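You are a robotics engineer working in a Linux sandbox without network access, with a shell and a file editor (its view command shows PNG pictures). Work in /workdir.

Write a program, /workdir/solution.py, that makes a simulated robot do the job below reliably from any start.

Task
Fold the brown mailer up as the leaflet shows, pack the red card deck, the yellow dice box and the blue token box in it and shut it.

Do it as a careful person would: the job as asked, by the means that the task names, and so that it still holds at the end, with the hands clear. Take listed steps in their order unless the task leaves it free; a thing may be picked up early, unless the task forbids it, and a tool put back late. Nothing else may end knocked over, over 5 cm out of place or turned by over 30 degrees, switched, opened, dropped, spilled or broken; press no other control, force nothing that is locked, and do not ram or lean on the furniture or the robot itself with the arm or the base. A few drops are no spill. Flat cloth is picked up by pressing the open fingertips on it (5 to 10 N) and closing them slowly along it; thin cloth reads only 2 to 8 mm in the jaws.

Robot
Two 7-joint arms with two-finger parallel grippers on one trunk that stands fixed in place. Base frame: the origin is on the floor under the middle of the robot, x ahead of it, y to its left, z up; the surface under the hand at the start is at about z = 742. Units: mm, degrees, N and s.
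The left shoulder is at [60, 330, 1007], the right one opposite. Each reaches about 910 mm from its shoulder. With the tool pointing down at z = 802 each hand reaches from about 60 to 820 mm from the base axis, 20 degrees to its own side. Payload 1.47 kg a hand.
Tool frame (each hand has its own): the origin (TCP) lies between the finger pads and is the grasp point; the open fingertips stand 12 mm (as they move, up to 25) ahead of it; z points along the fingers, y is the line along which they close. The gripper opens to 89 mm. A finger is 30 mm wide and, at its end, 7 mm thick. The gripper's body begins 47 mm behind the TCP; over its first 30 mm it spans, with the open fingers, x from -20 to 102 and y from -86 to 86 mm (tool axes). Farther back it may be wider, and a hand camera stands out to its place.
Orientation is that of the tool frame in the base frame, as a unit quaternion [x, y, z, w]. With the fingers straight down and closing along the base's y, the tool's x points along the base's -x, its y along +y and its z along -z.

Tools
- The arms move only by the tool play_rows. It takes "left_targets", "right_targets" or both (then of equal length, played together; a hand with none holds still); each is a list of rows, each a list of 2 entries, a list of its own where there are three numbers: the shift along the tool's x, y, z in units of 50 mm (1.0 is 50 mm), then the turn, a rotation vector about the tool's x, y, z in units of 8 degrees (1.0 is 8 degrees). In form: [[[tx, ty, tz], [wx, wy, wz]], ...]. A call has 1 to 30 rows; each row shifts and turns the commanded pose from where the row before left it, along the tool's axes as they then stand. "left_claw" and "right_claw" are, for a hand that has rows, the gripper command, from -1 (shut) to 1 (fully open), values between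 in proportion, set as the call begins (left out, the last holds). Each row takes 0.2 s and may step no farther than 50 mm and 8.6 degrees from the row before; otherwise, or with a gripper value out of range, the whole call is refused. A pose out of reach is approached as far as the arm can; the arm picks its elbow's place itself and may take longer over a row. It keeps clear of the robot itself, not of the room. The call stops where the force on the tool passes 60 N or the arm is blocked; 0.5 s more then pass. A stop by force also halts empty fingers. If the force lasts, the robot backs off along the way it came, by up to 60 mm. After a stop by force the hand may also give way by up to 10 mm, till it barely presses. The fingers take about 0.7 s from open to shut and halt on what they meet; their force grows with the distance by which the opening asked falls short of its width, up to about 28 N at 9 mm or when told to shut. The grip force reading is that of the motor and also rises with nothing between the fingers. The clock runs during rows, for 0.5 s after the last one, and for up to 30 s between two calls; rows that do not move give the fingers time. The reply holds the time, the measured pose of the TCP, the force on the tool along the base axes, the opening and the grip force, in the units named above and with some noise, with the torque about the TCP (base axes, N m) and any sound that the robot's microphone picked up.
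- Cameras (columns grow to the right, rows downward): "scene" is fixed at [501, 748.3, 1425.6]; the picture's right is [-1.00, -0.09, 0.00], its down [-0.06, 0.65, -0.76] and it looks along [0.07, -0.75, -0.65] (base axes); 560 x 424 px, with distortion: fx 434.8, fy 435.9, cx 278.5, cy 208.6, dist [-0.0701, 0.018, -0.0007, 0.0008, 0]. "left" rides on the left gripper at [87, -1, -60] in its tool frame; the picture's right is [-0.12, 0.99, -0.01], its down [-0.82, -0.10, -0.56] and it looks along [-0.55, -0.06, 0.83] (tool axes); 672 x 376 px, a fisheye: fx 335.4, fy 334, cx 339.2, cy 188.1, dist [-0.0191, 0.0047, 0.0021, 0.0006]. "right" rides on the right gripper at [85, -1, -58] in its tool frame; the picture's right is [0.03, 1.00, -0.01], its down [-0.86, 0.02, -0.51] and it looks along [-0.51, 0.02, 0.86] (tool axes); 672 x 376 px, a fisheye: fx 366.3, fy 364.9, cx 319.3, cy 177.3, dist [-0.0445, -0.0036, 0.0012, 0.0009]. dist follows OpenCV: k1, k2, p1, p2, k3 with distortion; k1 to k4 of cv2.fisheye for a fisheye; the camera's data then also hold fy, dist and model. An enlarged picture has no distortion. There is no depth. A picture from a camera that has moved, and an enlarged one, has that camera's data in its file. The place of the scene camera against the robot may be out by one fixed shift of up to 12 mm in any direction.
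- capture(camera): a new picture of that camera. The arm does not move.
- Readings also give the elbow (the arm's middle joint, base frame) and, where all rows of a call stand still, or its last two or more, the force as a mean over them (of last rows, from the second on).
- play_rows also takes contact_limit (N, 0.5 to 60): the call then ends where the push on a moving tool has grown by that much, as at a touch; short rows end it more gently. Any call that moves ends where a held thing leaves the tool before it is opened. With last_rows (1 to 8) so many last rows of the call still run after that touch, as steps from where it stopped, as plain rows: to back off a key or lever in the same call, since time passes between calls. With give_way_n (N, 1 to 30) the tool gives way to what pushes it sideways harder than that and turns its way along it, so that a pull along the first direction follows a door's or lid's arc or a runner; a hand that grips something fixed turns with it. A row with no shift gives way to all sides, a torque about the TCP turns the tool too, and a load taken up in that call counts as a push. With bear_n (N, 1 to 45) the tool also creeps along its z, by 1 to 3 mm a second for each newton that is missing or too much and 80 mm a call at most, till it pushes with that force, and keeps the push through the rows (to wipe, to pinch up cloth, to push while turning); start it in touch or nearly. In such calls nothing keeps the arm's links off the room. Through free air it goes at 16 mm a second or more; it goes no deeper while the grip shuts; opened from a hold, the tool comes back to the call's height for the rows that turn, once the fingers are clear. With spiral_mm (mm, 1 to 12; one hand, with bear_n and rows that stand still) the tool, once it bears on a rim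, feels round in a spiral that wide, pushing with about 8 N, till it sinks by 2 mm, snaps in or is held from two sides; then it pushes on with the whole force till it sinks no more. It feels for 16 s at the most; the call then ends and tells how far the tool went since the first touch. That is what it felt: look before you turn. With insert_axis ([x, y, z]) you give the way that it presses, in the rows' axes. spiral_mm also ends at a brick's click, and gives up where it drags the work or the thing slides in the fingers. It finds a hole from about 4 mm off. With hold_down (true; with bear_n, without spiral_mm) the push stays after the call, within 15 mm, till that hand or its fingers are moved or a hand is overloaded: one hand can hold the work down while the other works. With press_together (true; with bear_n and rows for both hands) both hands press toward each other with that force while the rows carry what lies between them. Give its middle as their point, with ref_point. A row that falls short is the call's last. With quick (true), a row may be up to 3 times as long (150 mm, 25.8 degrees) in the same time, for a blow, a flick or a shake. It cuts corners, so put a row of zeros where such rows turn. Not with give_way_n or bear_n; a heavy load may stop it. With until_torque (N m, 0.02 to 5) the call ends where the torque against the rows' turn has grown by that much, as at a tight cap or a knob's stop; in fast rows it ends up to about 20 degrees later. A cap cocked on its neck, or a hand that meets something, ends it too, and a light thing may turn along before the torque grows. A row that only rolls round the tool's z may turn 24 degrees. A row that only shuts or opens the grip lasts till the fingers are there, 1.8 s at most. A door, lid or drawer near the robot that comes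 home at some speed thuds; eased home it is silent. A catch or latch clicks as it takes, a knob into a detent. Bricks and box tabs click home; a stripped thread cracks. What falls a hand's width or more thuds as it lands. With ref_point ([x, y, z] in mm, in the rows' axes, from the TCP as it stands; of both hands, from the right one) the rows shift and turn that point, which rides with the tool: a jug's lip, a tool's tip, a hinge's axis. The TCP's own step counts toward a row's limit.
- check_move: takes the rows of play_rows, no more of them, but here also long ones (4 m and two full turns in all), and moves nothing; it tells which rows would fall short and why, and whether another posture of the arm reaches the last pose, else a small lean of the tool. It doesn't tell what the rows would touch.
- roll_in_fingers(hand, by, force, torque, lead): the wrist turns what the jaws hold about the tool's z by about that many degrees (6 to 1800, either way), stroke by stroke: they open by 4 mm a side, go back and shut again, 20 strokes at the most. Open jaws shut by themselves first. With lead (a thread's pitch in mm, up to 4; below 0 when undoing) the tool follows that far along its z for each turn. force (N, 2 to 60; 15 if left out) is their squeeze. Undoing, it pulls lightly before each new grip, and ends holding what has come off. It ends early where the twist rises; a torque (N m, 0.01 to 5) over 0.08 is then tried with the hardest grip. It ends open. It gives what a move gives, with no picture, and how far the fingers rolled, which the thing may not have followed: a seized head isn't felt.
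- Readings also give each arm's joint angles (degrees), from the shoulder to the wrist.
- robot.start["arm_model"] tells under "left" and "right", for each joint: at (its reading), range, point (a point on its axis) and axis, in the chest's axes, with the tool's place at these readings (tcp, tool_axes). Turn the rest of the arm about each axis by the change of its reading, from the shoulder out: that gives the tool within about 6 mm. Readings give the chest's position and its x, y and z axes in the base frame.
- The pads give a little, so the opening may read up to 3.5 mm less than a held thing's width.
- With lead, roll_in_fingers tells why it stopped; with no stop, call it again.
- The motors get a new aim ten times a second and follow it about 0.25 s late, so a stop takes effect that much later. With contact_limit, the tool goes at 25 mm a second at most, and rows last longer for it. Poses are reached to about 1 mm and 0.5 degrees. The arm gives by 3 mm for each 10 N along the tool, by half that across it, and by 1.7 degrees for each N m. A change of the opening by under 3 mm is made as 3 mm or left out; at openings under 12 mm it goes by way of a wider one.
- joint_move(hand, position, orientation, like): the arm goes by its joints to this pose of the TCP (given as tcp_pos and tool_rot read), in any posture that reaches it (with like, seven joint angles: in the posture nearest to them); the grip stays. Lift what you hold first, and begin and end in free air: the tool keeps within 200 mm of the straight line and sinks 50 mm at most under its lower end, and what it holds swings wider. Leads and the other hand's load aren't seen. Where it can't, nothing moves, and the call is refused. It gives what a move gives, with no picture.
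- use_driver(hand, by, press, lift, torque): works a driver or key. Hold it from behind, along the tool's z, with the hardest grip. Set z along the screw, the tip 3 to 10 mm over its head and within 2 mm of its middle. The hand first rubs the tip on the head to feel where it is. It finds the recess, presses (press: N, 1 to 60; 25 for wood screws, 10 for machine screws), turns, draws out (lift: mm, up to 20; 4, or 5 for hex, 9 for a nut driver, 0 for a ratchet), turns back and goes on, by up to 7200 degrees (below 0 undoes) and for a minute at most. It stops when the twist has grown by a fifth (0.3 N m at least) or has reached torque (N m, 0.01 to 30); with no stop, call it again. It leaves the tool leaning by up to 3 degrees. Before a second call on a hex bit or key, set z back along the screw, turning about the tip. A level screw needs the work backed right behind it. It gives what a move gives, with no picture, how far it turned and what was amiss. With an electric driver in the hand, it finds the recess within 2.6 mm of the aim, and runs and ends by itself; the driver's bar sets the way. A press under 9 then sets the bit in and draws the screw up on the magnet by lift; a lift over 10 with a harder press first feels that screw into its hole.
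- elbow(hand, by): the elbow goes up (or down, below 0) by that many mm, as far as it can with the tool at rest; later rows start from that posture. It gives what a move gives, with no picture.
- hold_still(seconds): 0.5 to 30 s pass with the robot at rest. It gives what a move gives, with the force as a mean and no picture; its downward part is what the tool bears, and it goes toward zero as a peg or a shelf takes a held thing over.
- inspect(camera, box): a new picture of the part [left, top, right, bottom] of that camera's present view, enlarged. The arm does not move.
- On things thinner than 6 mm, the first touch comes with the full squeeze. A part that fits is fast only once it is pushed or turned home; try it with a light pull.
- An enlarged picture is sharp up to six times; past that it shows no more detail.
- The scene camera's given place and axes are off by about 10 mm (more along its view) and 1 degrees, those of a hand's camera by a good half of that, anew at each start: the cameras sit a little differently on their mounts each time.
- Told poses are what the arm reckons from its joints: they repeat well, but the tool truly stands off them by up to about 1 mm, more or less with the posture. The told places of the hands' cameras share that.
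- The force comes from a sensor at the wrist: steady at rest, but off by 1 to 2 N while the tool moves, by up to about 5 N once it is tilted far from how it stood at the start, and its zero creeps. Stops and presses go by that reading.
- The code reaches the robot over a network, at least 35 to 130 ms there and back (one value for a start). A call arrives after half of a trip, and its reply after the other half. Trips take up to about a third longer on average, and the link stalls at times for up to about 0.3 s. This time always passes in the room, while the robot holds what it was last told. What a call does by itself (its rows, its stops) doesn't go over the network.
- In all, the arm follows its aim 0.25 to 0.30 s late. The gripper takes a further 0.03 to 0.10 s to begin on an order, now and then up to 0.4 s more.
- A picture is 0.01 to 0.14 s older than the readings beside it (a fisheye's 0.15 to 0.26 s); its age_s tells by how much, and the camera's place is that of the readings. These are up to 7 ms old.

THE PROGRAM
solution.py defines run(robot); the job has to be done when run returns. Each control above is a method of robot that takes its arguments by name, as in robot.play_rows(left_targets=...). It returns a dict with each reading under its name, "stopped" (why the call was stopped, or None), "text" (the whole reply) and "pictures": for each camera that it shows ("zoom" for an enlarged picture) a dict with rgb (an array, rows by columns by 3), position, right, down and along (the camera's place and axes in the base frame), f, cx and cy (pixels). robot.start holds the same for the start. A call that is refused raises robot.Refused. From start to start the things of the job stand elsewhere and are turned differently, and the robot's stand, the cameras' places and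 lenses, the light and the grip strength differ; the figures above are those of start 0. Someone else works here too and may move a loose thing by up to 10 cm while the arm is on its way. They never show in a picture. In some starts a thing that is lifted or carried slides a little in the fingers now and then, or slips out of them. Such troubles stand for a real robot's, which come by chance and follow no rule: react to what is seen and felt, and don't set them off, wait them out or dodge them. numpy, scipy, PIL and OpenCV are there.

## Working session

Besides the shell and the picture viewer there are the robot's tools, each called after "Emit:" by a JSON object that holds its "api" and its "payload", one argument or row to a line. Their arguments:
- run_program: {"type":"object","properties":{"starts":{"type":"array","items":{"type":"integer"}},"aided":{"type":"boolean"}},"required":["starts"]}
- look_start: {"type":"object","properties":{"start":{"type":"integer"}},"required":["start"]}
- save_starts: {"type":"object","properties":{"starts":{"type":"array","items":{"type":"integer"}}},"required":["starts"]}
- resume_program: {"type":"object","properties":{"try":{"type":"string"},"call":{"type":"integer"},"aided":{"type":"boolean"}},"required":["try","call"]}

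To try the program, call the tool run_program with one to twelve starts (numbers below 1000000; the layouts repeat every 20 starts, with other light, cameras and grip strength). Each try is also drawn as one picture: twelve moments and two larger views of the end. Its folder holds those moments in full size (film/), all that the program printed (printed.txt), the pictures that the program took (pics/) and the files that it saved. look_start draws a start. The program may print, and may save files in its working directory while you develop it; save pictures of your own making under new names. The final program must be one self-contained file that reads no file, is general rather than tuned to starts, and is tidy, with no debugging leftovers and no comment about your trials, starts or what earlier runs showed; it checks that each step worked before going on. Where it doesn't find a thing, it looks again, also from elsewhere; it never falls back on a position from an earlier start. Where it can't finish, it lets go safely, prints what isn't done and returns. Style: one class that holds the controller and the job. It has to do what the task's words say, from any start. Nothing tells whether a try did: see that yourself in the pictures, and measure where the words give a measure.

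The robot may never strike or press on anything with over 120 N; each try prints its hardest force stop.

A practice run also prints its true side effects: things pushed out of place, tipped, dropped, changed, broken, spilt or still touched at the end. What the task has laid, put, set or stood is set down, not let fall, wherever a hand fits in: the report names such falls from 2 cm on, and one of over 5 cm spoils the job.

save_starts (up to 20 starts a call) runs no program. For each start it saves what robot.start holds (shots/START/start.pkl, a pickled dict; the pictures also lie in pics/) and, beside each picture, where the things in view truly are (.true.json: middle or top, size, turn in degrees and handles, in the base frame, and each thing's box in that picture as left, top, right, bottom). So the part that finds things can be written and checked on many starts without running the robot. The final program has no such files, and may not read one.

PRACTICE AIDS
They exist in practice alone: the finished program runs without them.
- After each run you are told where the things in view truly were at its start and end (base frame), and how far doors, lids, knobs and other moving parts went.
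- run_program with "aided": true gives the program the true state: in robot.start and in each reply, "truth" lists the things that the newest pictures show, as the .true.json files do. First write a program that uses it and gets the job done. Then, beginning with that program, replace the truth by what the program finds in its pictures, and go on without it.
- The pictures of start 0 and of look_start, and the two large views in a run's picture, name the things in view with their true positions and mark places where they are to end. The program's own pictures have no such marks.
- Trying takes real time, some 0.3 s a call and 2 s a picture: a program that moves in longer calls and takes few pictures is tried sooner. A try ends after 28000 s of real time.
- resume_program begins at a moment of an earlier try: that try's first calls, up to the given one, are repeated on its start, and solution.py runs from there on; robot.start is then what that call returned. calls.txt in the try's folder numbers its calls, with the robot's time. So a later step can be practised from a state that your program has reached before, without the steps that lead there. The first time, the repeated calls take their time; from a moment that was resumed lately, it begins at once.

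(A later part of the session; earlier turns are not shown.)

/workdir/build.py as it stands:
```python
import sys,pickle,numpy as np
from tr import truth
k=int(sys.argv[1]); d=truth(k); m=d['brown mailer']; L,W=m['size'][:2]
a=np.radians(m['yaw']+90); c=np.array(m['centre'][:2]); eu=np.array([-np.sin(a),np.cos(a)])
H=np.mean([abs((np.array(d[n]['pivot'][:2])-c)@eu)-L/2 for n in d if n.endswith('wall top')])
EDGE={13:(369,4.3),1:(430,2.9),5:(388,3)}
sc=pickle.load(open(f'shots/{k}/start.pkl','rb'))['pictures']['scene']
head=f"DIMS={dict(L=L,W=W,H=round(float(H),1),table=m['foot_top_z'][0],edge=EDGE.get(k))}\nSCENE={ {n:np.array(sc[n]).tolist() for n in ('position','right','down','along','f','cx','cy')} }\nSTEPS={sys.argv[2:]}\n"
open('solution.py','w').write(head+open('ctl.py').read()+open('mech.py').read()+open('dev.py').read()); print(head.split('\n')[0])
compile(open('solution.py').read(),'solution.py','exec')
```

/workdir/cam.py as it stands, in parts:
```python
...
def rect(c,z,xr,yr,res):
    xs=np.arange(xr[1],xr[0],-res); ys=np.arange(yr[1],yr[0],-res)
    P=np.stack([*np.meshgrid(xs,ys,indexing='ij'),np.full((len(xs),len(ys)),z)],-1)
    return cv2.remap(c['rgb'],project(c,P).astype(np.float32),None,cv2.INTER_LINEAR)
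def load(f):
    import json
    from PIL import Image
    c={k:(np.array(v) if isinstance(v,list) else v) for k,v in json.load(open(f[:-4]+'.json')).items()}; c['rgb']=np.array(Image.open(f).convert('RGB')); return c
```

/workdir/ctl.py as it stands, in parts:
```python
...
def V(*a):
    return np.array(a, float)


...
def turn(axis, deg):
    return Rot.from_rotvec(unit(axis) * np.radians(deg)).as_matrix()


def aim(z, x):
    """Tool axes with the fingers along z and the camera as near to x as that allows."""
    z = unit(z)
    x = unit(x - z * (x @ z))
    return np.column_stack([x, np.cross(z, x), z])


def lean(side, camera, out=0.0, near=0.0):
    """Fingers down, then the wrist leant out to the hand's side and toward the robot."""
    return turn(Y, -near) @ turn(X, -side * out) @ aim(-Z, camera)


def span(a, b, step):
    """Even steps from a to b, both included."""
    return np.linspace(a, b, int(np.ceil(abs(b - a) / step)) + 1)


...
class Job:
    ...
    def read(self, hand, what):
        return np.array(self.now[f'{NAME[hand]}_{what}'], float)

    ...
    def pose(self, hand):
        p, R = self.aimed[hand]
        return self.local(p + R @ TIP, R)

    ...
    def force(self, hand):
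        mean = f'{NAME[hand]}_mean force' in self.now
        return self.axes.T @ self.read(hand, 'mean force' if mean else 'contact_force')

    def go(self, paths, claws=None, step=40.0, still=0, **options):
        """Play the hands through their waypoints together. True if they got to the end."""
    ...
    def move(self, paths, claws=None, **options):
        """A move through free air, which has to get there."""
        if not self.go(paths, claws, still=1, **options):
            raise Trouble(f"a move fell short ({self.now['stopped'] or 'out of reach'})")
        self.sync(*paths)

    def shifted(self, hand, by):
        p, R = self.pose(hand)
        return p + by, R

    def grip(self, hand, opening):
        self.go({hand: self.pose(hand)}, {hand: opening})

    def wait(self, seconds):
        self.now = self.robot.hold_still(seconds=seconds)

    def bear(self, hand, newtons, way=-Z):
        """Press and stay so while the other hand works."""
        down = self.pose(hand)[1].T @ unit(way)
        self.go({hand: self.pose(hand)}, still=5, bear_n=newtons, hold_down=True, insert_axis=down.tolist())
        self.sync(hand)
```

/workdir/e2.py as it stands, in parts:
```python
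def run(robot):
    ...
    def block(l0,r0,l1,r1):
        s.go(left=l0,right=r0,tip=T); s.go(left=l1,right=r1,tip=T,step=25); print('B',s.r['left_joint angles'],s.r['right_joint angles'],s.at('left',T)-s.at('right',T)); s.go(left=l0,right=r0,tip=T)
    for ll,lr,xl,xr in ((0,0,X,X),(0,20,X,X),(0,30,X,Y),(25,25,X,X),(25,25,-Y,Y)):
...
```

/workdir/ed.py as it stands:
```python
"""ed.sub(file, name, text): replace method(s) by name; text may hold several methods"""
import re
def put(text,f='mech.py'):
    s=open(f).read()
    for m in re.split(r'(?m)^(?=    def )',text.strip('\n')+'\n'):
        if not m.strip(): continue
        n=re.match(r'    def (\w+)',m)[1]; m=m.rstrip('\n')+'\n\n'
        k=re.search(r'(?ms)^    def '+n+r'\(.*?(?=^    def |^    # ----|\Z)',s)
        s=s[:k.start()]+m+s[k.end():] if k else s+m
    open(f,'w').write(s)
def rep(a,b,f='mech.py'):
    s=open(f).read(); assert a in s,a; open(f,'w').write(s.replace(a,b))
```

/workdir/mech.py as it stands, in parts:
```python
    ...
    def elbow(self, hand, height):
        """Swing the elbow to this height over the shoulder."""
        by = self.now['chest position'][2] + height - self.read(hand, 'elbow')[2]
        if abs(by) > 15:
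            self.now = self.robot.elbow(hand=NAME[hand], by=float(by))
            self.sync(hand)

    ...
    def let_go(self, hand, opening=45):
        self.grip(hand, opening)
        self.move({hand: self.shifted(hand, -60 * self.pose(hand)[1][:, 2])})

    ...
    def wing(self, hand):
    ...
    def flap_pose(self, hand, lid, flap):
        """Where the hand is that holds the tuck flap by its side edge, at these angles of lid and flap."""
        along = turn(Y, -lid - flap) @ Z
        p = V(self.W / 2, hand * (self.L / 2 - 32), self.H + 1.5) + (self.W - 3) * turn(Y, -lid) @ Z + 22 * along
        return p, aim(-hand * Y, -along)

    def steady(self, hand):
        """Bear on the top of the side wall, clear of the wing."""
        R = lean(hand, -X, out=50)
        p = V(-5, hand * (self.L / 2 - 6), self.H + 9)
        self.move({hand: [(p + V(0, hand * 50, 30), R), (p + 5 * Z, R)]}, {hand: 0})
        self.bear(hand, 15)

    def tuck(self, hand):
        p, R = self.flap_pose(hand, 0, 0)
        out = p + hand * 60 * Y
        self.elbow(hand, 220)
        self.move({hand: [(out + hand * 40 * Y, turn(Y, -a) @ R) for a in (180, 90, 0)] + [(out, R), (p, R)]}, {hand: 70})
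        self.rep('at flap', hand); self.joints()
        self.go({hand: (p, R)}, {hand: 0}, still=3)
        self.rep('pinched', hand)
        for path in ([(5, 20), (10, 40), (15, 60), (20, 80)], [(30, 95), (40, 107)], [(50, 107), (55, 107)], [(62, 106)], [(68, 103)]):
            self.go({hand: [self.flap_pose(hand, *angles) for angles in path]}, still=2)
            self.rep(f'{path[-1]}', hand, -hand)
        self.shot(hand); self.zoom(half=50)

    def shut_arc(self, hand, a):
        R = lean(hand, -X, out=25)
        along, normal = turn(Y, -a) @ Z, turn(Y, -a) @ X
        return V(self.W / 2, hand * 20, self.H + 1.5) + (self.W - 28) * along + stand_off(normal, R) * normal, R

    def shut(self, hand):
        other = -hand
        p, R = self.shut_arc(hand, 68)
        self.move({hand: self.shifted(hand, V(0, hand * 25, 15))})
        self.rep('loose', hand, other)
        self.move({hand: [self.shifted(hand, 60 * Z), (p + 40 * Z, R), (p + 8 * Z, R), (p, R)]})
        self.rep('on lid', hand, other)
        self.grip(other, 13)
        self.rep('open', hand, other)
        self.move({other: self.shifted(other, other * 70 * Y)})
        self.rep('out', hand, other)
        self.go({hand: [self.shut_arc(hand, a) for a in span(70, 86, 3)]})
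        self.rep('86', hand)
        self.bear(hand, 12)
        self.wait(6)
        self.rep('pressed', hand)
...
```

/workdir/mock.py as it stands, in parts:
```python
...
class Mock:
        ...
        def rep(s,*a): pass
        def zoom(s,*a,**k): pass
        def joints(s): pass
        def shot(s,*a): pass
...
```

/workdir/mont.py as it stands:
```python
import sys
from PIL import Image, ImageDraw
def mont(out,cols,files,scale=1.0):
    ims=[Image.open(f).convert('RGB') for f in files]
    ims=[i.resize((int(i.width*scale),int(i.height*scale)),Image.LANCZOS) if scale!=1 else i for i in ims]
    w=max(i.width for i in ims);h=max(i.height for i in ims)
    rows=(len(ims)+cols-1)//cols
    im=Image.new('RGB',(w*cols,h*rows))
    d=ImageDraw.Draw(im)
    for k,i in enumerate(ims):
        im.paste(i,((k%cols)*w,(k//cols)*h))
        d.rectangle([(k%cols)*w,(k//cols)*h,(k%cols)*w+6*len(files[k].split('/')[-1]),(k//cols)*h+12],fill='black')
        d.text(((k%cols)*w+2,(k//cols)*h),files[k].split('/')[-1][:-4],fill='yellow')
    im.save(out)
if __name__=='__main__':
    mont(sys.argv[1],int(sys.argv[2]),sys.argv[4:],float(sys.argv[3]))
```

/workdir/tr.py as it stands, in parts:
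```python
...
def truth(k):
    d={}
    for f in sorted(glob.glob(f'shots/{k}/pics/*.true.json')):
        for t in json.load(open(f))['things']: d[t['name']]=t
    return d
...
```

View /workdir/v/a.png

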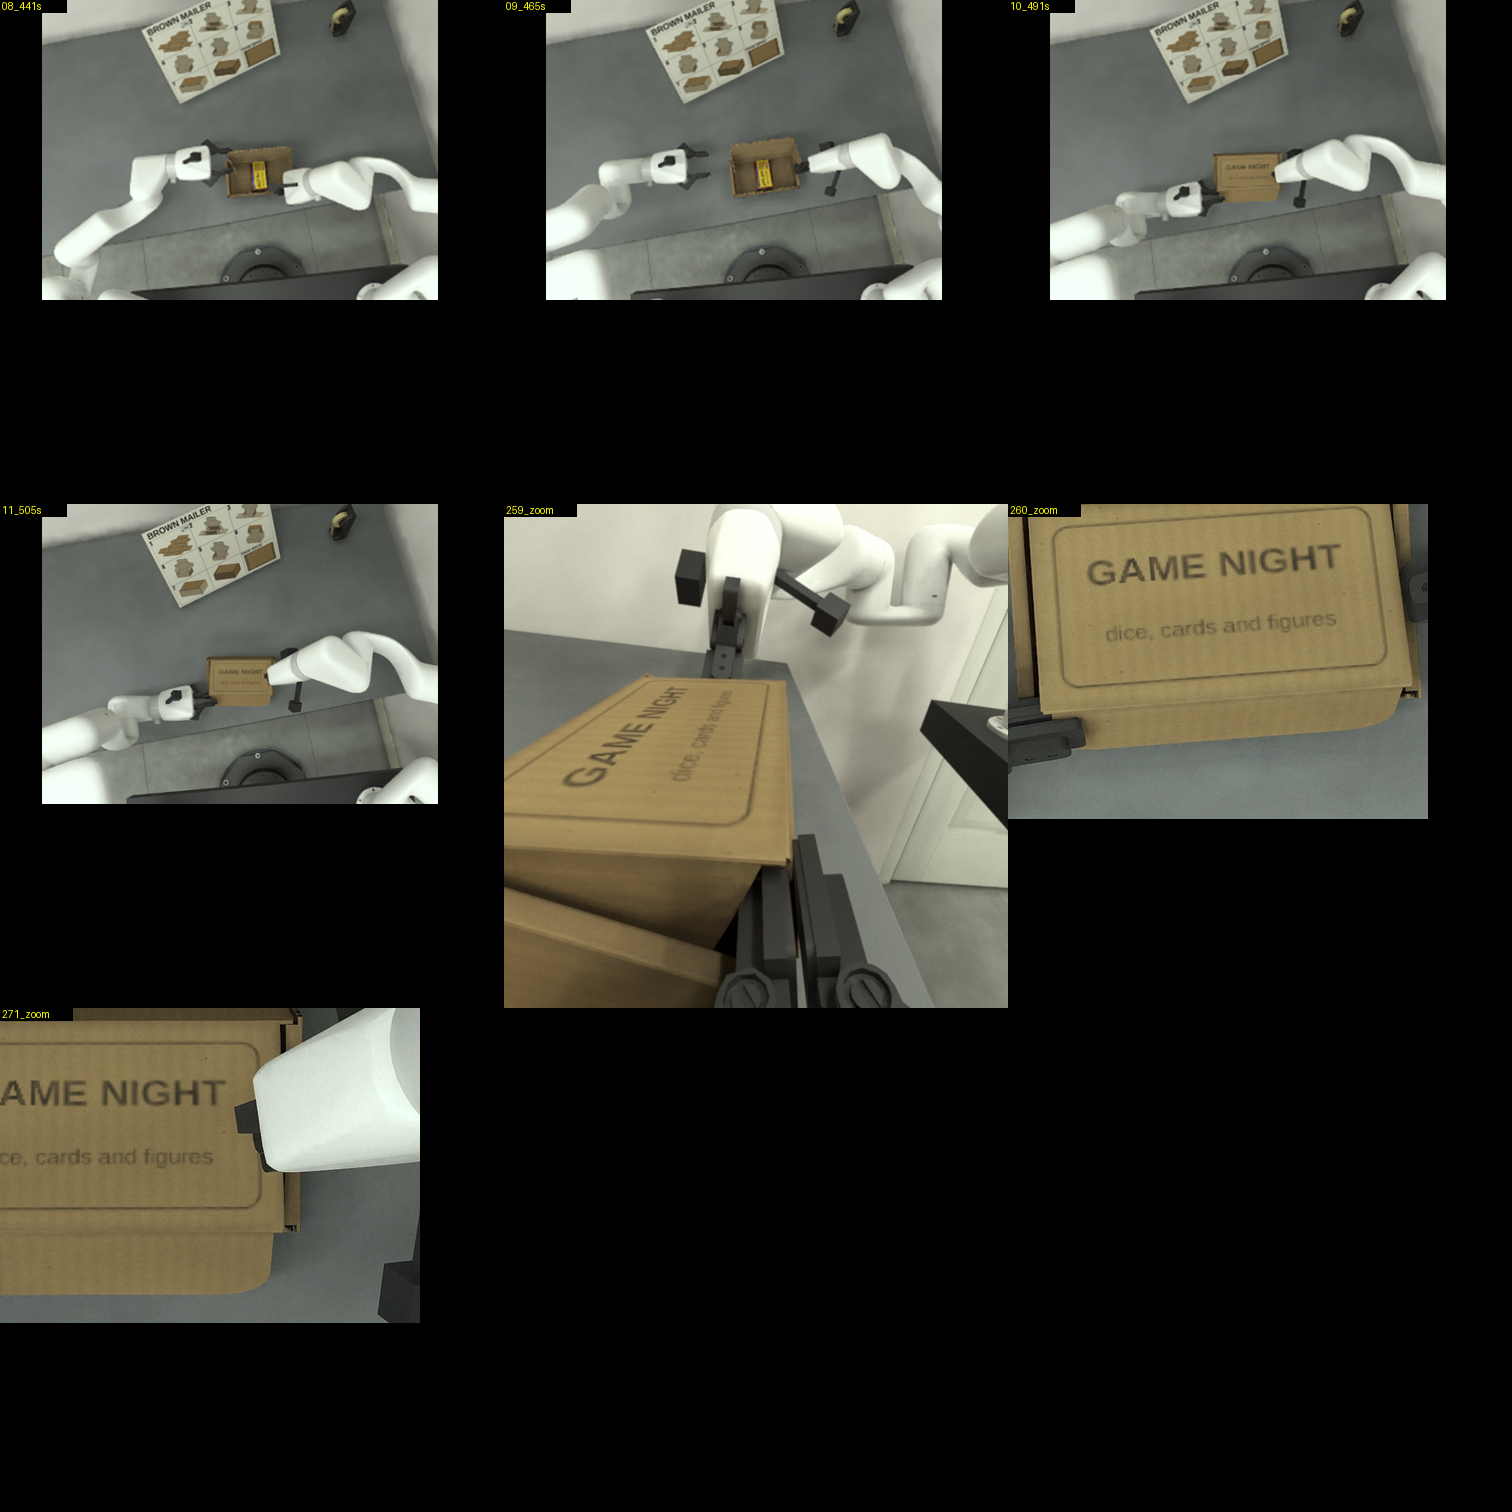

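```bash
cd /workdir
python3 - <<'E'
from ed import *
put('''
    def steady(self, hand):
        """Bear on the top of the side wall, clear of the wing."""
        R = lean(hand, -X, out=50)
        p = V(-5, hand * (self.L / 2 - 6), self.H + 9)
        self.move({hand: [(self.pose(hand)[0], R), (p + V(0, hand * 50, 30), R), (p + 5 * Z, R)]}, {hand: 0})
        self.bear(hand, 22)

    def crease_flap(self, hand):
        p, R = self.flap_pose(hand, 0, 0)
        out = p + hand * 60 * Y
        self.elbow(hand, 220)
        self.move({hand: [(out + hand * 40 * Y, turn(Y, -a) @ R) for a in (180, 90, 0)] + [(out, R), (p, R)]}, {hand: 70})
        self.rep('at flap', hand); self.joints()
        self.go({hand: (p, R)}, {hand: 0}, still=3)
        self.rep('pinched', hand)
        for path in ([(5, 20), (10, 40), (15, 55), (20, 70)], [(30, 82), (40, 90)]):
            self.go({hand: [self.flap_pose(hand, *angles) for angles in path]}, still=2)
            self.rep(f'{path[-1]}', hand, -hand)
        self.wait(4)
        self.go({hand: [self.flap_pose(hand, *angles) for angles in ((34, 77), (28, 64), (22, 52))]}, still=1)
        self.rep('back', hand)
        self.grip(hand, 20)
        self.move({hand: self.shifted(hand, hand * 45 * Y)})
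        self.rep('out', hand); self.shot(hand)

    def roof_pose(self, hand, lid, flap, opening=56):
        """The open fingers astride the flap's crease: one pushes the flap, the other follows the lid."""
        up, along = turn(Y, -lid) @ Z, turn(Y, -lid - flap) @ Z
        ridge = V(self.W / 2, hand * (self.L / 2 - 45), self.H + 1.5) + (self.W - 3) * up
        front = ridge + (self.H - 29) * along + 1.5 * np.cross(Y, along)
        gap = (ridge - front) @ np.cross(Y, up) + 3.5
        across = (gap * np.cross(Y, up) - np.sqrt(opening ** 2 - gap ** 2) * up) / opening
        R = aim(-hand * Y, np.cross(across, Y))
        return front + across * opening / 2 + 15 * R[:, 0], R

    def shut_arc(self, hand, a, opening=85):
        up = turn(Y, -a) @ Z
        rear = V(self.W / 2, hand * (self.L / 2 - 45), self.H + 1.5) + (self.W - 56) * up + 1.5 * np.cross(Y, up)
        return rear + V(-opening / 2, 0, 15), aim(-hand * Y, Z)

    def tuck(self, hand):
        p, R = self.roof_pose(hand, 22, 52)
        over = p + 35 * R[:, 0]
        self.move({hand: [(over + hand * 60 * Y, R), (over, R)]}, {hand: 56})
        for path in ([(22, 52)], [(25, 62), (28, 72), (31, 82), (34, 92)], [(38, 102), (44, 111), (50, 113)], [(55, 113), (60, 112)], [(66, 109)]):
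            self.go({hand: [self.roof_pose(hand, *angles) for angles in path]}, still=2, step=12)
            self.rep(f'{path[-1]}', hand, -hand)
        self.shot(hand); self.zoom(half=50)
        self.go({hand: self.shut_arc(hand, 68)}, {hand: 85}, step=6, still=2)
        self.rep('68', hand, -hand)
        self.go({hand: [self.shut_arc(hand, a) for a in span(70, 87, 3)]}, still=2)
        self.rep('87', hand, -hand)
        self.bear(hand, 12)
        self.wait(6)
        self.rep('pressed', hand)
        self.move({hand: self.shifted(hand, 80 * Z)}, step=15)
        self.wait(3)
        self.rep('free', hand); self.zoom(half=50); self.shot(hand)
''')
import re
s=open('mech.py').read(); s=re.sub(r'(?ms)^    def shut\(.*?(?=^    def |\Z)','',s); open('mech.py','w').write(s)
E
python3 mock.py "[(500,0,0,216,115,67)]" ready "wing(1)" "steady(-1)" "crease_flap(1)" "tuck(1)"
python3 build.py 13 look "s.go({-1: (V(-5, -(s.L / 2 + 1.5 - 4.75), s.H - 54), aim(-Z,-X))}, {-1: 0}, step=8, still=0)" "rep('o0',-1)" "print(s.read(-1,'grip_force'))" "bear(-1,20,-Y)" "rep('o0',-1,1)" "s.go({-1: (V(-5, -(s.L / 2 + 1.5 - 4.75), s.H - 54), aim(-Z,-X))}, {-1: 0}, step=8, still=0)" "rep('o0',-1)" "grip(-1,30)" "seat(-1)" "retire(-1)" "let_go(1)" "retire(1)" "s.robot.capture(camera='scene')" look "pack(-1,item(s,'red card deck'),3)" "pack(-1,item(s,'blue token box'),20)" "pack(1,item(s,'yellow dice box'),37)" look "hold_front(1)" "wing(-1)" "retire(-1)" "let_go(1)" "retire(1)" look "hold_front(-1)" "wing(1)" "let_go(-1)" "retire(-1)" look "steady(-1)" "crease_flap(1)" "tuck(1)"
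```

```text
wing(1)
(500, 0, 0, 216, 115, 67) 20s arms  288 |L err  -0 J2  55 J4  99 J6  41 body  66 tab  50 lim   0(J2) sw 59..113
steady(-1)
(500, 0, 0, 216, 115, 67)  7s arms  267 |R err  -0 J2  53 J4 130 J6  62 body 109 tab  85 lim   7(J2) sw 57..113
crease_flap(1)
(500, 0, 0, 216, 115, 67) 24s arms  183 |L err  -0 J2  25 J4 111 J6  79 body 260 tab  92 lim  26(J7) sw -3..  0
tuck(1)
(500, 0, 0, 216, 115, 67) 27s arms  166 |L err -47 J2  22 J4 120 J6  84 body 222 tab  43 lim   0(J7) sw -1..  3
DIMS={'L': 216.0, 'W': 115.0, 'H': 66.9, 'table': 734.0, 'edge': (369, 4.3)}
```

Emit:
{"api": "resume_program", "payload": {
  "try": "034_start13",
  "call": 131,
  "aided": true
}}

```text
start 13: the program ran to its end; ended at 462 s after 71 calls; force stops 0; side effects: none; picture: runs/036_start13/film.png
truly, at the start (base frame, mm): brown mailer middle [457.0, 5.0, 735.0], turned -78.0 degrees; red card deck middle [532.0, -316.0, 742.0], turned 134.0 degrees; brown mailer inside top [461.0, 6.0, 737.0], turned -78.0 degrees; yellow dice box middle [571.0, 452.0, 742.0], turned 62.0 degrees; blue token box middle [725.0, -213.0, 742.0], turned 17.0 degrees; brown mailer left inner wall middle [412.0, 214.0, 735.0], turned to 0.0 degrees (shut 90.0, open 0.0); brown mailer left wall top middle [420.0, 179.0, 735.0], turned to 0.0 degrees (shut 90.0, open 0.0); brown mailer left outer wall middle [427.0, 143.0, 735.0], turned to -0.0 degrees (shut 90.0, open 0.0); brown mailer left back ear middle [517.0, 151.0, 735.0], turned to 0.0 degrees (shut 90.0, open 0.0); brown mailer left front ear middle [342.0, 113.0, 735.0], turned to -0.0 degrees (shut 90.0, open 0.0); brown mailer right front ear middle [397.0, -141.0, 735.0], turned to -0.0 degrees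 (shut 90.0, open 0.0); brown mailer right inner wall middle [502.0, -205.0, 735.0], turned to 0.0 degrees (shut 90.0, open 0.0); brown mailer right wall top middle [494.0, -170.0, 735.0], turned to 0.0 degrees (shut 90.0, open 0.0); brown mailer left lid wing middle [608.0, 161.0, 735.0], turned to 0.0 degrees (shut 90.0, open 0.0); brown mailer right outer wall middle [487.0, -134.0, 735.0], turned to -0.0 degrees (shut 90.0, open 0.0); brown mailer back wall middle [546.0, 24.0, 735.0], turned to -0.0 degrees (shut 90.0, open 0.0)
truly, at the end (base frame, mm): brown mailer middle [507.0, -4.0, 735.0], turned -87.0 degrees; red card deck middle [510.0, -5.0, 745.0], turned -177.0 degrees; brown mailer inside top [511.0, -3.0, 737.0], turned -87.0 degrees; yellow dice box middle [509.0, -4.0, 778.0], turned 3.0 degrees; blue token box middle [508.0, -4.0, 762.0], turned -177.0 degrees; brown mailer left lid wing middle [537.0, 93.0, 858.0], turned to 94.0 degrees (shut 90.0, open 0.0); brown mailer left wall top middle [501.0, 101.0, 802.0], turned to 89.5 degrees (shut 90.0, open 0.0); brown mailer left outer wall middle [501.0, 105.0, 769.0], turned to 89.6 degrees (shut 90.0, open 0.0); brown mailer left inner wall middle [502.0, 97.0, 769.0], turned to 89.9 degrees (shut 90.0, open 0.0); brown mailer left front ear middle [470.0, 100.0, 767.0], turned to 89.5 degrees (shut 90.0, open 0.0); brown mailer lid middle [566.0, 0.0, 858.0], turned to -1.4 degrees (shut 90.0, open 0.0); brown mailer tuck flap middle [568.0, 0.0, 943.0], turned to 0.8 degrees (shut 90.0, open 0.0); brown mailer back wall middle [565.0, -1.0, 769.0], turned to 89.7 degrees (shut 90.0, open 0.0); brown mailer front wall middle [449.0, -7.0, 768.0], turned to 90.0 degrees (shut 90.0, open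 0.0); brown mailer right lid wing middle [547.0, -102.0, 858.0], turned to 82.3 degrees (shut 90.0, open 0.0); brown mailer right wall top middle [512.0, -108.0, 802.0], turned to 88.3 degrees (shut 90.0, open 0.0)
truly, parts that move: brown mailer left inner wall turns from 90 (shut) to 0 (open) degrees: 0 at the start, 0 to 89.9 on the way, 89.9 at the end; brown mailer left wall top turns from 90 (shut) to 0 (open) degrees: 0 at the start, 0 to 89.5 on the way, 89.5 at the end; brown mailer left outer wall turns from 90 (shut) to 0 (open) degrees: -0 at the start, -0 to 89.6 on the way, 89.6 at the end; brown mailer left back ear turns from 90 (shut) to 0 (open) degrees: 0 at the start, 0 to 89.5 on the way, 89.5 at the end; brown mailer left front ear turns from 90 (shut) to 0 (open) degrees: -0 at the start, -0 to 89.5 on the way, 89.5 at the end; brown mailer right front ear turns from 90 (shut) to 0 (open) degrees: -0 at the start, -0 to 90.1 on the way, 89.5 at the end; brown mailer right inner wall turns from 90 (shut) to 0 (open) degrees: 0 at the start, 0 to 108.1 on the way, 91.1 at the end; brown mailer right wall top turns from 90 (shut) to 0 (open) degrees: 0 at the start, 0 to 89.2 on the way, 88.3 at the end
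52.6  44.3] f[-0.3 -0.1  0.7] o3 LLW=1 LWT=90 M=[0. 0. 1.] 0.0 t0
== wing(-1) after call 38
[41 405s] b30 r:[  64.1 -133.1  123.6] f[ 1.7  1.5 -0.6] o54 LWT=90 RLW=30 RWT=88 M=[-2.  0.  2.] 0.0 t0
[42 407s] b80 r:[  42.1 -103.7  123.4] f[ 1.5  1.1 -1.2] o54 LWT=90 RLW=77 RWT=88 M=[-1.  0.  2.] 0.0 t1
[43 409s] b115 r:[ 44.5 -77.5 123.5] f[ 0.9  0.5 -0.6] o55 LWT=90 L=2 RLW=116 RWT=88 M=[0. 1. 2.] 0.0 t1
[44 410s] b132 r:[ 42.7 -68.5 124. ] f[0.9 1.2 0. ] o37 LWT=90 L=1 RLW=132 RWT=88 M=[0. 1. 1.] 0.0 t0
[45 411s] b148 r:[ 46.5 -60.6 123.9] f[-0.3  1.2  0. ] o27 LWT=90 RLW=145 RWT=88 M=[0. 1. 1.] 0.0 t0
[46 412s] b162 r:[ 51.6 -57.  124.1] f[1.1 0.3 0.1] o15 LWT=90 RLW=162 RWT=88 M=[0. 2. 1.] 1.0 t0
[49 419s] free r:[  40.8 -163.2  124.2] f[ 0.2  2.8 -0.2] o54 LWT=90 RLW=95 RWT=88 M=[0. 0. 1.] 0.0 t0
== retire(-1) after call 49
== let_go(1) after call 51
== retire(1) after call 53
== look after call 54
== hold_front(-1) after call 54
[56 432s] pinched r:[-56.8 -53.3  45.6] f[ 0.5  0.8 -0.3] o3 LWT=90 RLW=95 RWT=88 M=[0. 1. 1.] 0.0 t0
== wing(1) after call 56
[58 439s] b30 l:[ 64.4 132.4 123.4] f[ 1.5  0.5 -0.5] o54 LLW=30 LWT=90 RLW=94 RWT=88 M=[-1.  2.  1.] 1.0 t0
[59 441s] b80 l:[ 41.8 102.5 123.7] f[ 0.6  1.6 -0.2] o54 LLW=78 LWT=90 RLW=94 RWT=88 M=[0. 0. 1.] 0.0 t0
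[60 442s] b115 l:[ 44.7  76.8 123.4] f[0.  2.1 0.7] o54 LLW=120 LWT=90 L=3 RWT=88 M=[0. 0. 1.] 0.0 t0
[61 444s] b132 l:[ 42.8  67.4 123.5] f[-0.6  1.2  0.7] o38 LLW=134 LWT=90 L=1 RWT=88 M=[0. 0. 1.] 0.0 t0
[62 444s] b148 l:[ 47.2  59.6 123.6] f[-1.   1.   0.4] o26 LLW=148 LWT=90 RWT=88 M=[1. 0. 1.] 0.0 t0
[63 446s] b162 l:[ 51.9  56.2 123.2] f[-0.4  2.   0.2] o17 LLW=161 LWT=90 RWT=88 M=[1. 0. 1.] 0.0 t0
[66 453s] free l:[ 41.1 162.5 123.7] f[-0.7 -0.3  0.5] o54 LLW=94 LWT=90 RLW=94 RWT=88 M=[1. 1. 1.] 0.0 t0
== let_go(-1) after call 66
== retire(-1) after call 68
== look after call 69
== steady(-1) after call 69
   # 70 ['the right forearm leant on something, up to 37 N', 'stopped in row 18 (right hand): the arm was blocked (forearm on something outside); the commanded pose is now ']
TROUBLE a move fell short (stopped in row 18 (right hand): the arm was blocked (forearm on something outside); the commanded pose is now the measured one)
[70 462s] at l:[ 42.5 164.  123.7] f[-0.7 -0.2  0.2] o54 r:[ -83.4 -271.5  186.4] f[ 0.4  1.2 -0.1] o0 LLW=94 LWT=90 L=-1 RLW=82 TF=1 M=[0. 0. 1.] 3.0 t0
   joints [-78.7  98.3  75.4 118.7  -9.7  47.8 -99.8] [-103.4   99.2  103.6  138.2  -50.9   74.7 -131. ]
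```

```bash
cd /workdir && grep -v "^== " runs/036_start13/printed.txt | cut -c1-200 | head -10; python3 mont.py v/a.png 2 1 $(ls runs/036_start13/film/* | tail -2)
```

```text
[1 308s] o0 r:[  -5.4 -102.    14.6] f[0.6 4.  3. ] o19 BW=88 LWT=90 RIW=93 RWT=77 M=[ 0. -2.  1.] 0.0 t0
21.7
[2 310s] o0 r:[  -8.5 -112.6   15.7] f[-0.5 11.8  2.6] o10 l:[-58.4  45.4  45.5] f[  0.3 -11.2  -2.4] o3 BW=88 LWT=90 RIW=108 RWT=72 M=[-2. -8.  2.] -1.0 t0
[3 311s] o0 r:[  -4.  -108.4   14.1] f[-3.5  8.2  8.8] o10 BW=88 LWT=90 RIW=108 RWT=73 M=[ 1. -3.  1.] 0.0 t0
[5 314s] off r:[  -2.  -113.5   84.7] f[ 0.2  0.1 -0.3] o30 LWT=90 RIW=101 RWT=78 M=[1. 0. 2.] 0.0 t0
   # 7 ['heard: click, click']
[8 323s] seated r:[   0.7 -100.7   68.1] f[-2.9 -4.  15.3] o0 LWT=90 RWT=89 M=[1. 1. 2.] 0.0 t0
[9 324s] free r:[ -20.3 -102.3  120.7] f[ 0.   0.3 -0.3] o0 LWT=90 RWT=88 M=[1. 0. 2.] 0.0 t0
[16 339s] grasp r:[  33.9 -315.2    1. ] f[-0.2  0.2 -0.3] o60 LLW=1 LWT=90 RLW=7 RWT=88 M=[0. 0. 1.] 0.0 t0
   # 18 ['stopped in row 3 (right hand): the force on the tool changed by as much as was asked; the commanded pose now l']
```

View /workdir/v/a.png

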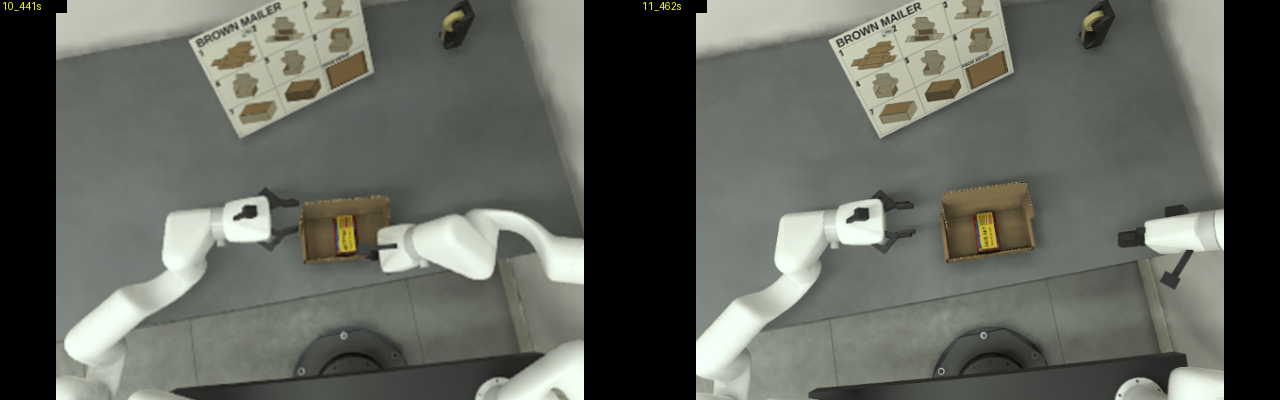

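View /workdir/runs/036_start13/film.png

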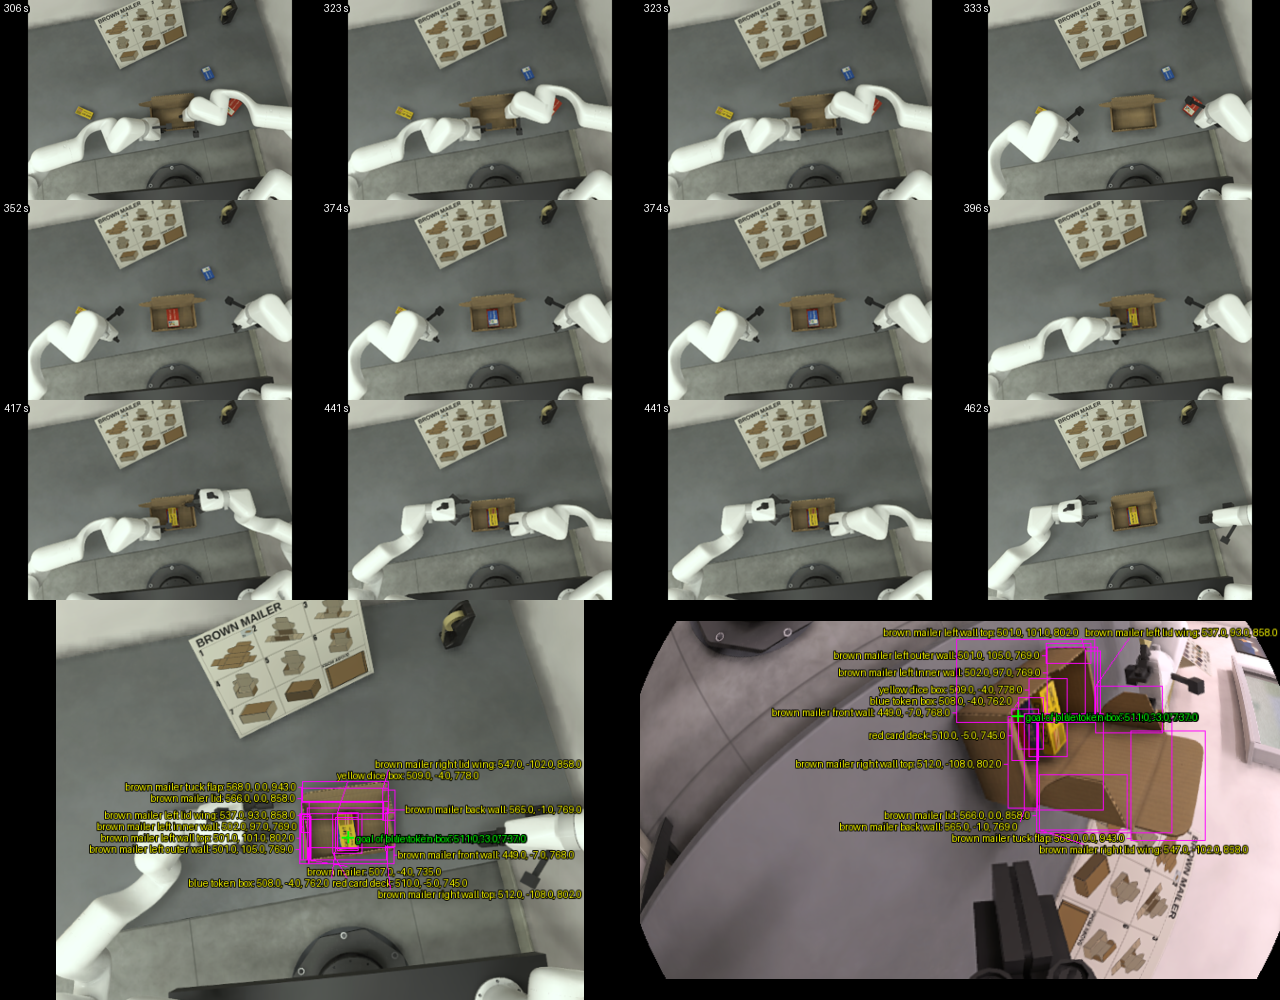

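```bash
cd /workdir
cat cam.py; python3 mont.py v/a.png 4 0.8 $(for k in 0 1 2 3 4 5 6 7 8 9 10 11; do echo shots/$k/pics/000_scene.png; done); python3 mont.py v/b.png 4 0.8 $(for k in 12 13 14 15 16 17 18 19; do echo shots/$k/pics/000_scene.png; done)
```

```text
import numpy as np, cv2
def project(c,P):
    d=np.asarray(P,float)-c['position']; z=d@c['along']; zz=np.maximum(z,1e-6); x=d@c['right']/zz; y=d@c['down']/zz
    r=np.hypot(x,y); k=c.get('dist')
    if c.get('model')=='fisheye':
        t=np.arctan(r); g=t*(1+k[0]*t**2+k[1]*t**4+k[2]*t**6+k[3]*t**8)/np.maximum(r,1e-9); x,y=x*g,y*g
    elif k is not None:
        q=np.minimum(r*r,2); g=1+k[0]*q+k[1]*q*q+k[4]*q**3
        x,y=x*g+2*k[2]*x*y+k[3]*(q+2*x*x),y*g+k[2]*(q+2*y*y)+2*k[3]*x*y
    uv=np.stack([c['cx']+c['f']*x,c['cy']+c.get('fy',c['f'])*y],-1); uv[z<=1]=-1e4
    return uv
def rect(c,z,xr,yr,res):
    xs=np.arange(xr[1],xr[0],-res); ys=np.arange(yr[1],yr[0],-res)
    P=np.stack([*np.meshgrid(xs,ys,indexing='ij'),np.full((len(xs),len(ys)),z)],-1)
    return cv2.remap(c['rgb'],project(c,P).astype(np.float32),None,cv2.INTER_LINEAR)
def load(f):
    import json
    from PIL import Image
    c={k:(np.array(v) if isinstance(v,list) else v) for k,v in json.load(open(f[:-4]+'.json')).items()}; c['rgb']=np.array(Image.open(f).convert('RGB')); return c
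```

View /workdir/v/a.png

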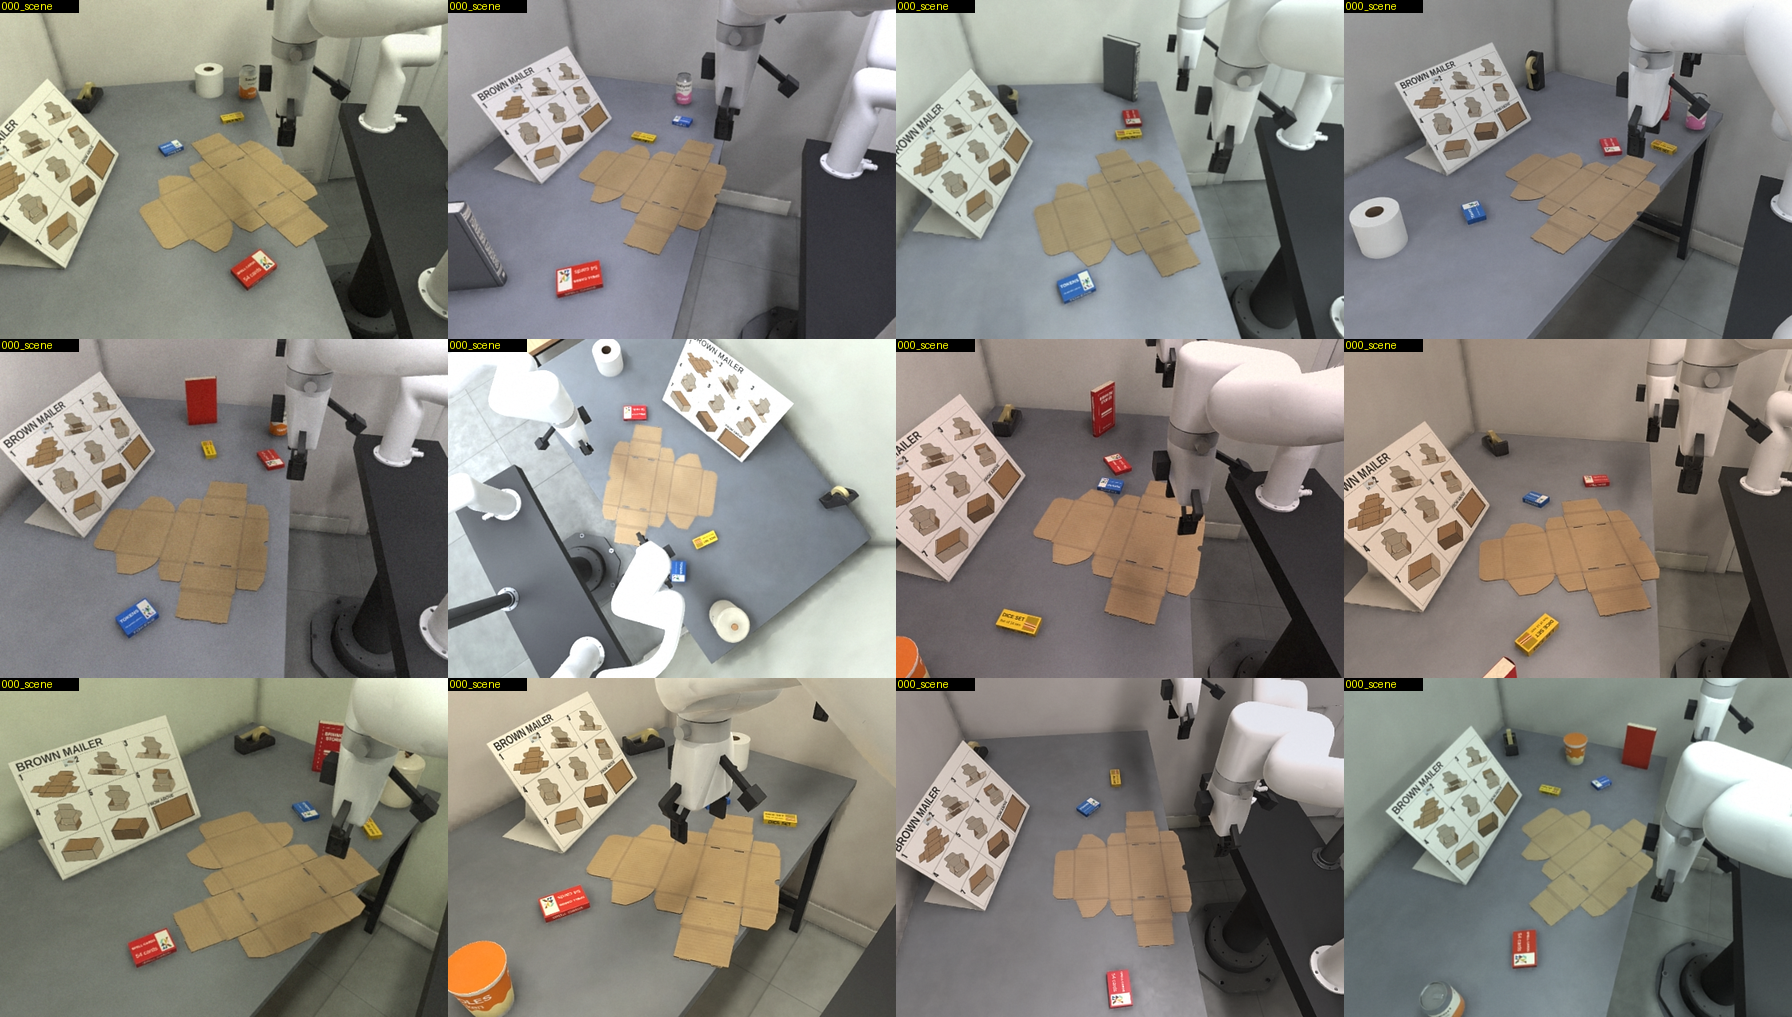

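View /workdir/v/b.png

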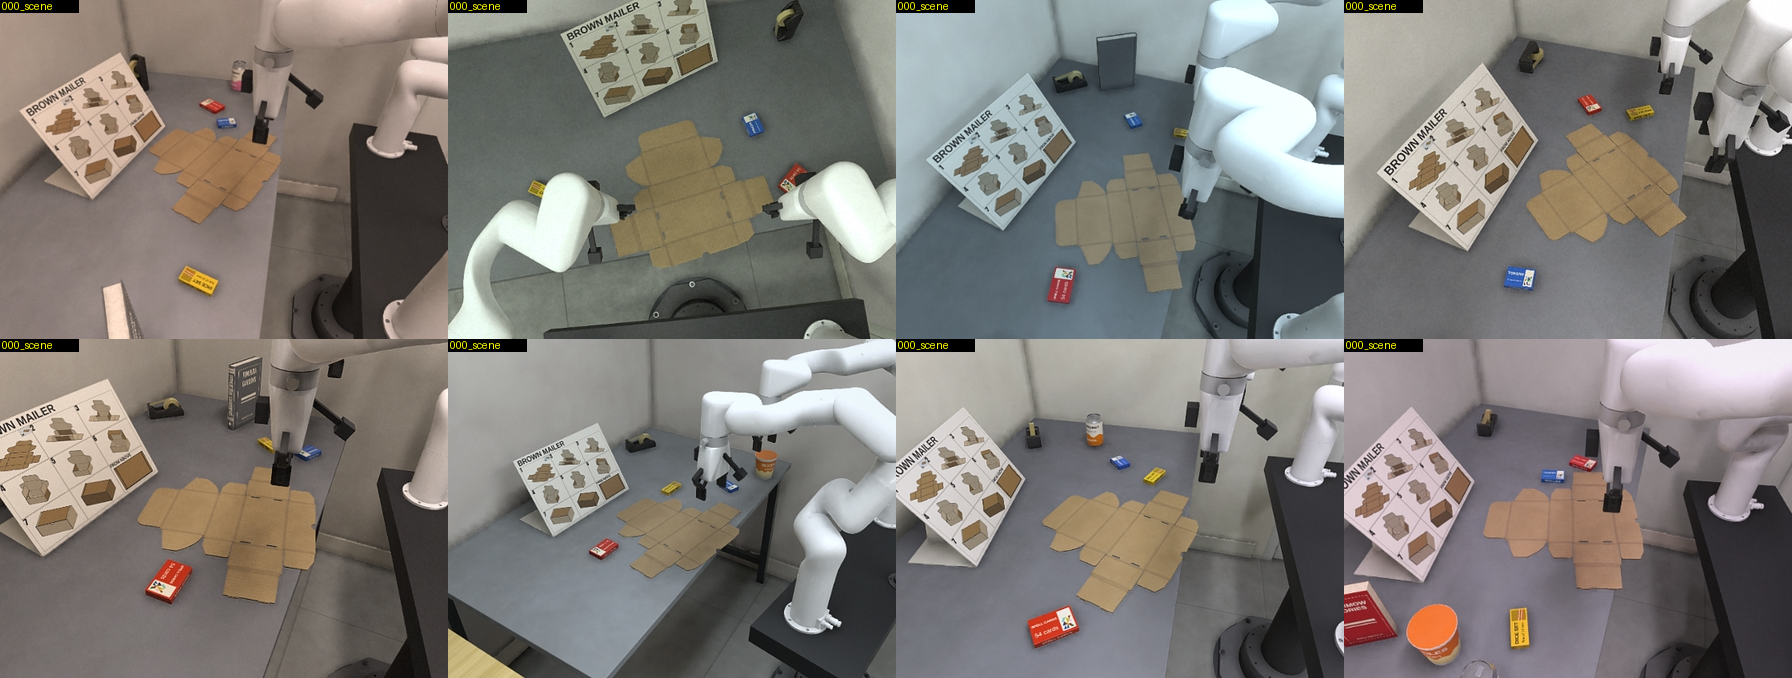

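```bash
cd /workdir && cat > /tmp/w.py <<'E'
import sys; sys.path.insert(0,'/workdir')
import pickle,numpy as np,cv2
from cam import *; from tr import truth
T=[]
for k in range(20):
    st=pickle.load(open(f'shots/{k}/start.pkl','rb')); m=truth(k)['brown mailer']; z=m['foot_top_z'][0]
    c={a:(np.array(b) if isinstance(b,list) else b) for a,b in st['pictures']['scene'].items()}
    im=rect(c,z,(100,1300),(-1200,900),5).copy()
    for y in (-1000,-800,-600,-400,0,400,600): cv2.line(im,((900-y)//5,0),((900-y)//5,240),(0,255,0) if y in(0,-600,600) else (255,255,0),1)
    cv2.line(im,(0,180),(420,180),(0,255,0),1)
    cv2.putText(im,str(k),(5,20),0,.7,(255,0,255),2); T.append(im)
    print(k,m['centre'],m['yaw']+90,st['right_elbow'],st['right_joint angles'])
cv2.imwrite('v/a.png',np.vstack([np.hstack(T[i:i+4]) for i in range(0,20,4)])[...,::-1])
E
python3 /tmp/w.py
```

```text
0 [495.0, 3.0, 743.0] 40.0 [108.0, -478.0, 1260.9] [92.6, -36.8, -52.1, 115.6, -28.2, 89.2, -132.7]
1 [529.0, -87.0, 732.0] -3.0 [68.1, -548.0, 1209.0] [81.1, -52.9, -52.9, 117.4, -40.0, 98.5, -144.6]
2 [563.0, 63.0, 735.0] 32.0 [132.1, -438.8, 1273.9] [101.0, -27.2, -73.2, 117.4, -27.2, 73.1, -141.5]
3 [553.0, -158.0, 743.0] -10.0 [28.0, -194.1, 1270.1] [-63.0, -35.2, 38.5, 124.4, 21.2, 84.9, 148.0]
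4 [586.0, 144.0, 743.0] 1.0 [68.1, -389.1, 1299.1] [66.1, -18.0, -37.1, 120.6, -11.2, 74.2, -146.5]
5 [556.0, 121.0, 748.0] -41.0 [133.0, -421.9, 1280.0] [103.6, -24.7, -70.8, 119.3, -24.6, 71.1, -137.0]
6 [466.0, -199.0, 747.0] -22.0 [60.9, -241.2, 1290.9] [-70.8, -24.7, 35.8, 120.1, 14.3, 80.5, 140.0]
7 [551.0, 101.0, 741.0] 24.0 [79.0, -338.1, 1304.1] [49.9, -8.2, -21.5, 123.2, -3.3, 64.5, -150.0]
8 [520.0, -38.0, 733.0] -32.0 [86.1, -483.9, 1261.1] [82.2, -35.1, -62.6, 127.6, -32.2, 73.2, -145.3]
9 [496.0, -46.0, 733.0] 29.0 [71.0, -517.1, 1239.0] [79.9, -43.9, -55.8, 117.9, -34.8, 90.4, -147.0]
10 [478.0, -56.0, 750.0] -7.0 [47.0, -545.9, 1211.9] [77.6, -54.0, -40.1, 124.5, -32.0, 100.2, -135.0]
11 [588.0, -18.0, 738.0] -28.0 [31.8, -458.9, 1273.9] [63.9, -33.7, -36.6, 125.3, -19.5, 83.2, -145.4]
12 [555.0, -46.0, 748.0] -17.0 [79.0, -522.0, 1234.1] [82.0, -44.8, -59.5, 120.5, -37.5, 87.0, -146.0]
13 [457.0, 5.0, 735.0] 12.0 [49.9, -428.0, 1288.0] [65.3, -26.5, -37.3, 123.3, -16.0, 78.8, -145.8]
14 [512.0, 91.0, 736.0] 26.0 [81.2, -360.0, 1302.0] [66.4, -11.9, -36.5, 119.9, -7.4, 69.7, -146.8]
15 [533.0, -137.0, 743.0] 42.0 [67.9, -505.1, 1247.1] [77.7, -40.4, -59.6, 129.9, -35.1, 76.2, -145.1]
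16 [499.0, -126.0, 736.0] 1.0 [35.0, -555.1, 1201.0] [74.4, -56.4, -44.1, 125.0, -36.0, 100.0, -141.0]
17 [566.0, 239.0, 732.0] 0.0 [119.1, -289.1, 1296.1] [29.8, 3.8, 6.8, 101.0, -0.5, 75.2, -143.3]
18 [564.0, 108.0, 740.0] -17.0 [37.8, -402.0, 1295.1] [58.7, -23.8, -20.8, 120.5, -8.3, 82.1, -139.3]
19 [480.0, -239.0, 733.0] 5.0 [71.0, -237.8, 1290.0] [-74.2, -24.2, 43.1, 122.9, 16.8, 75.8, 142.0]
```

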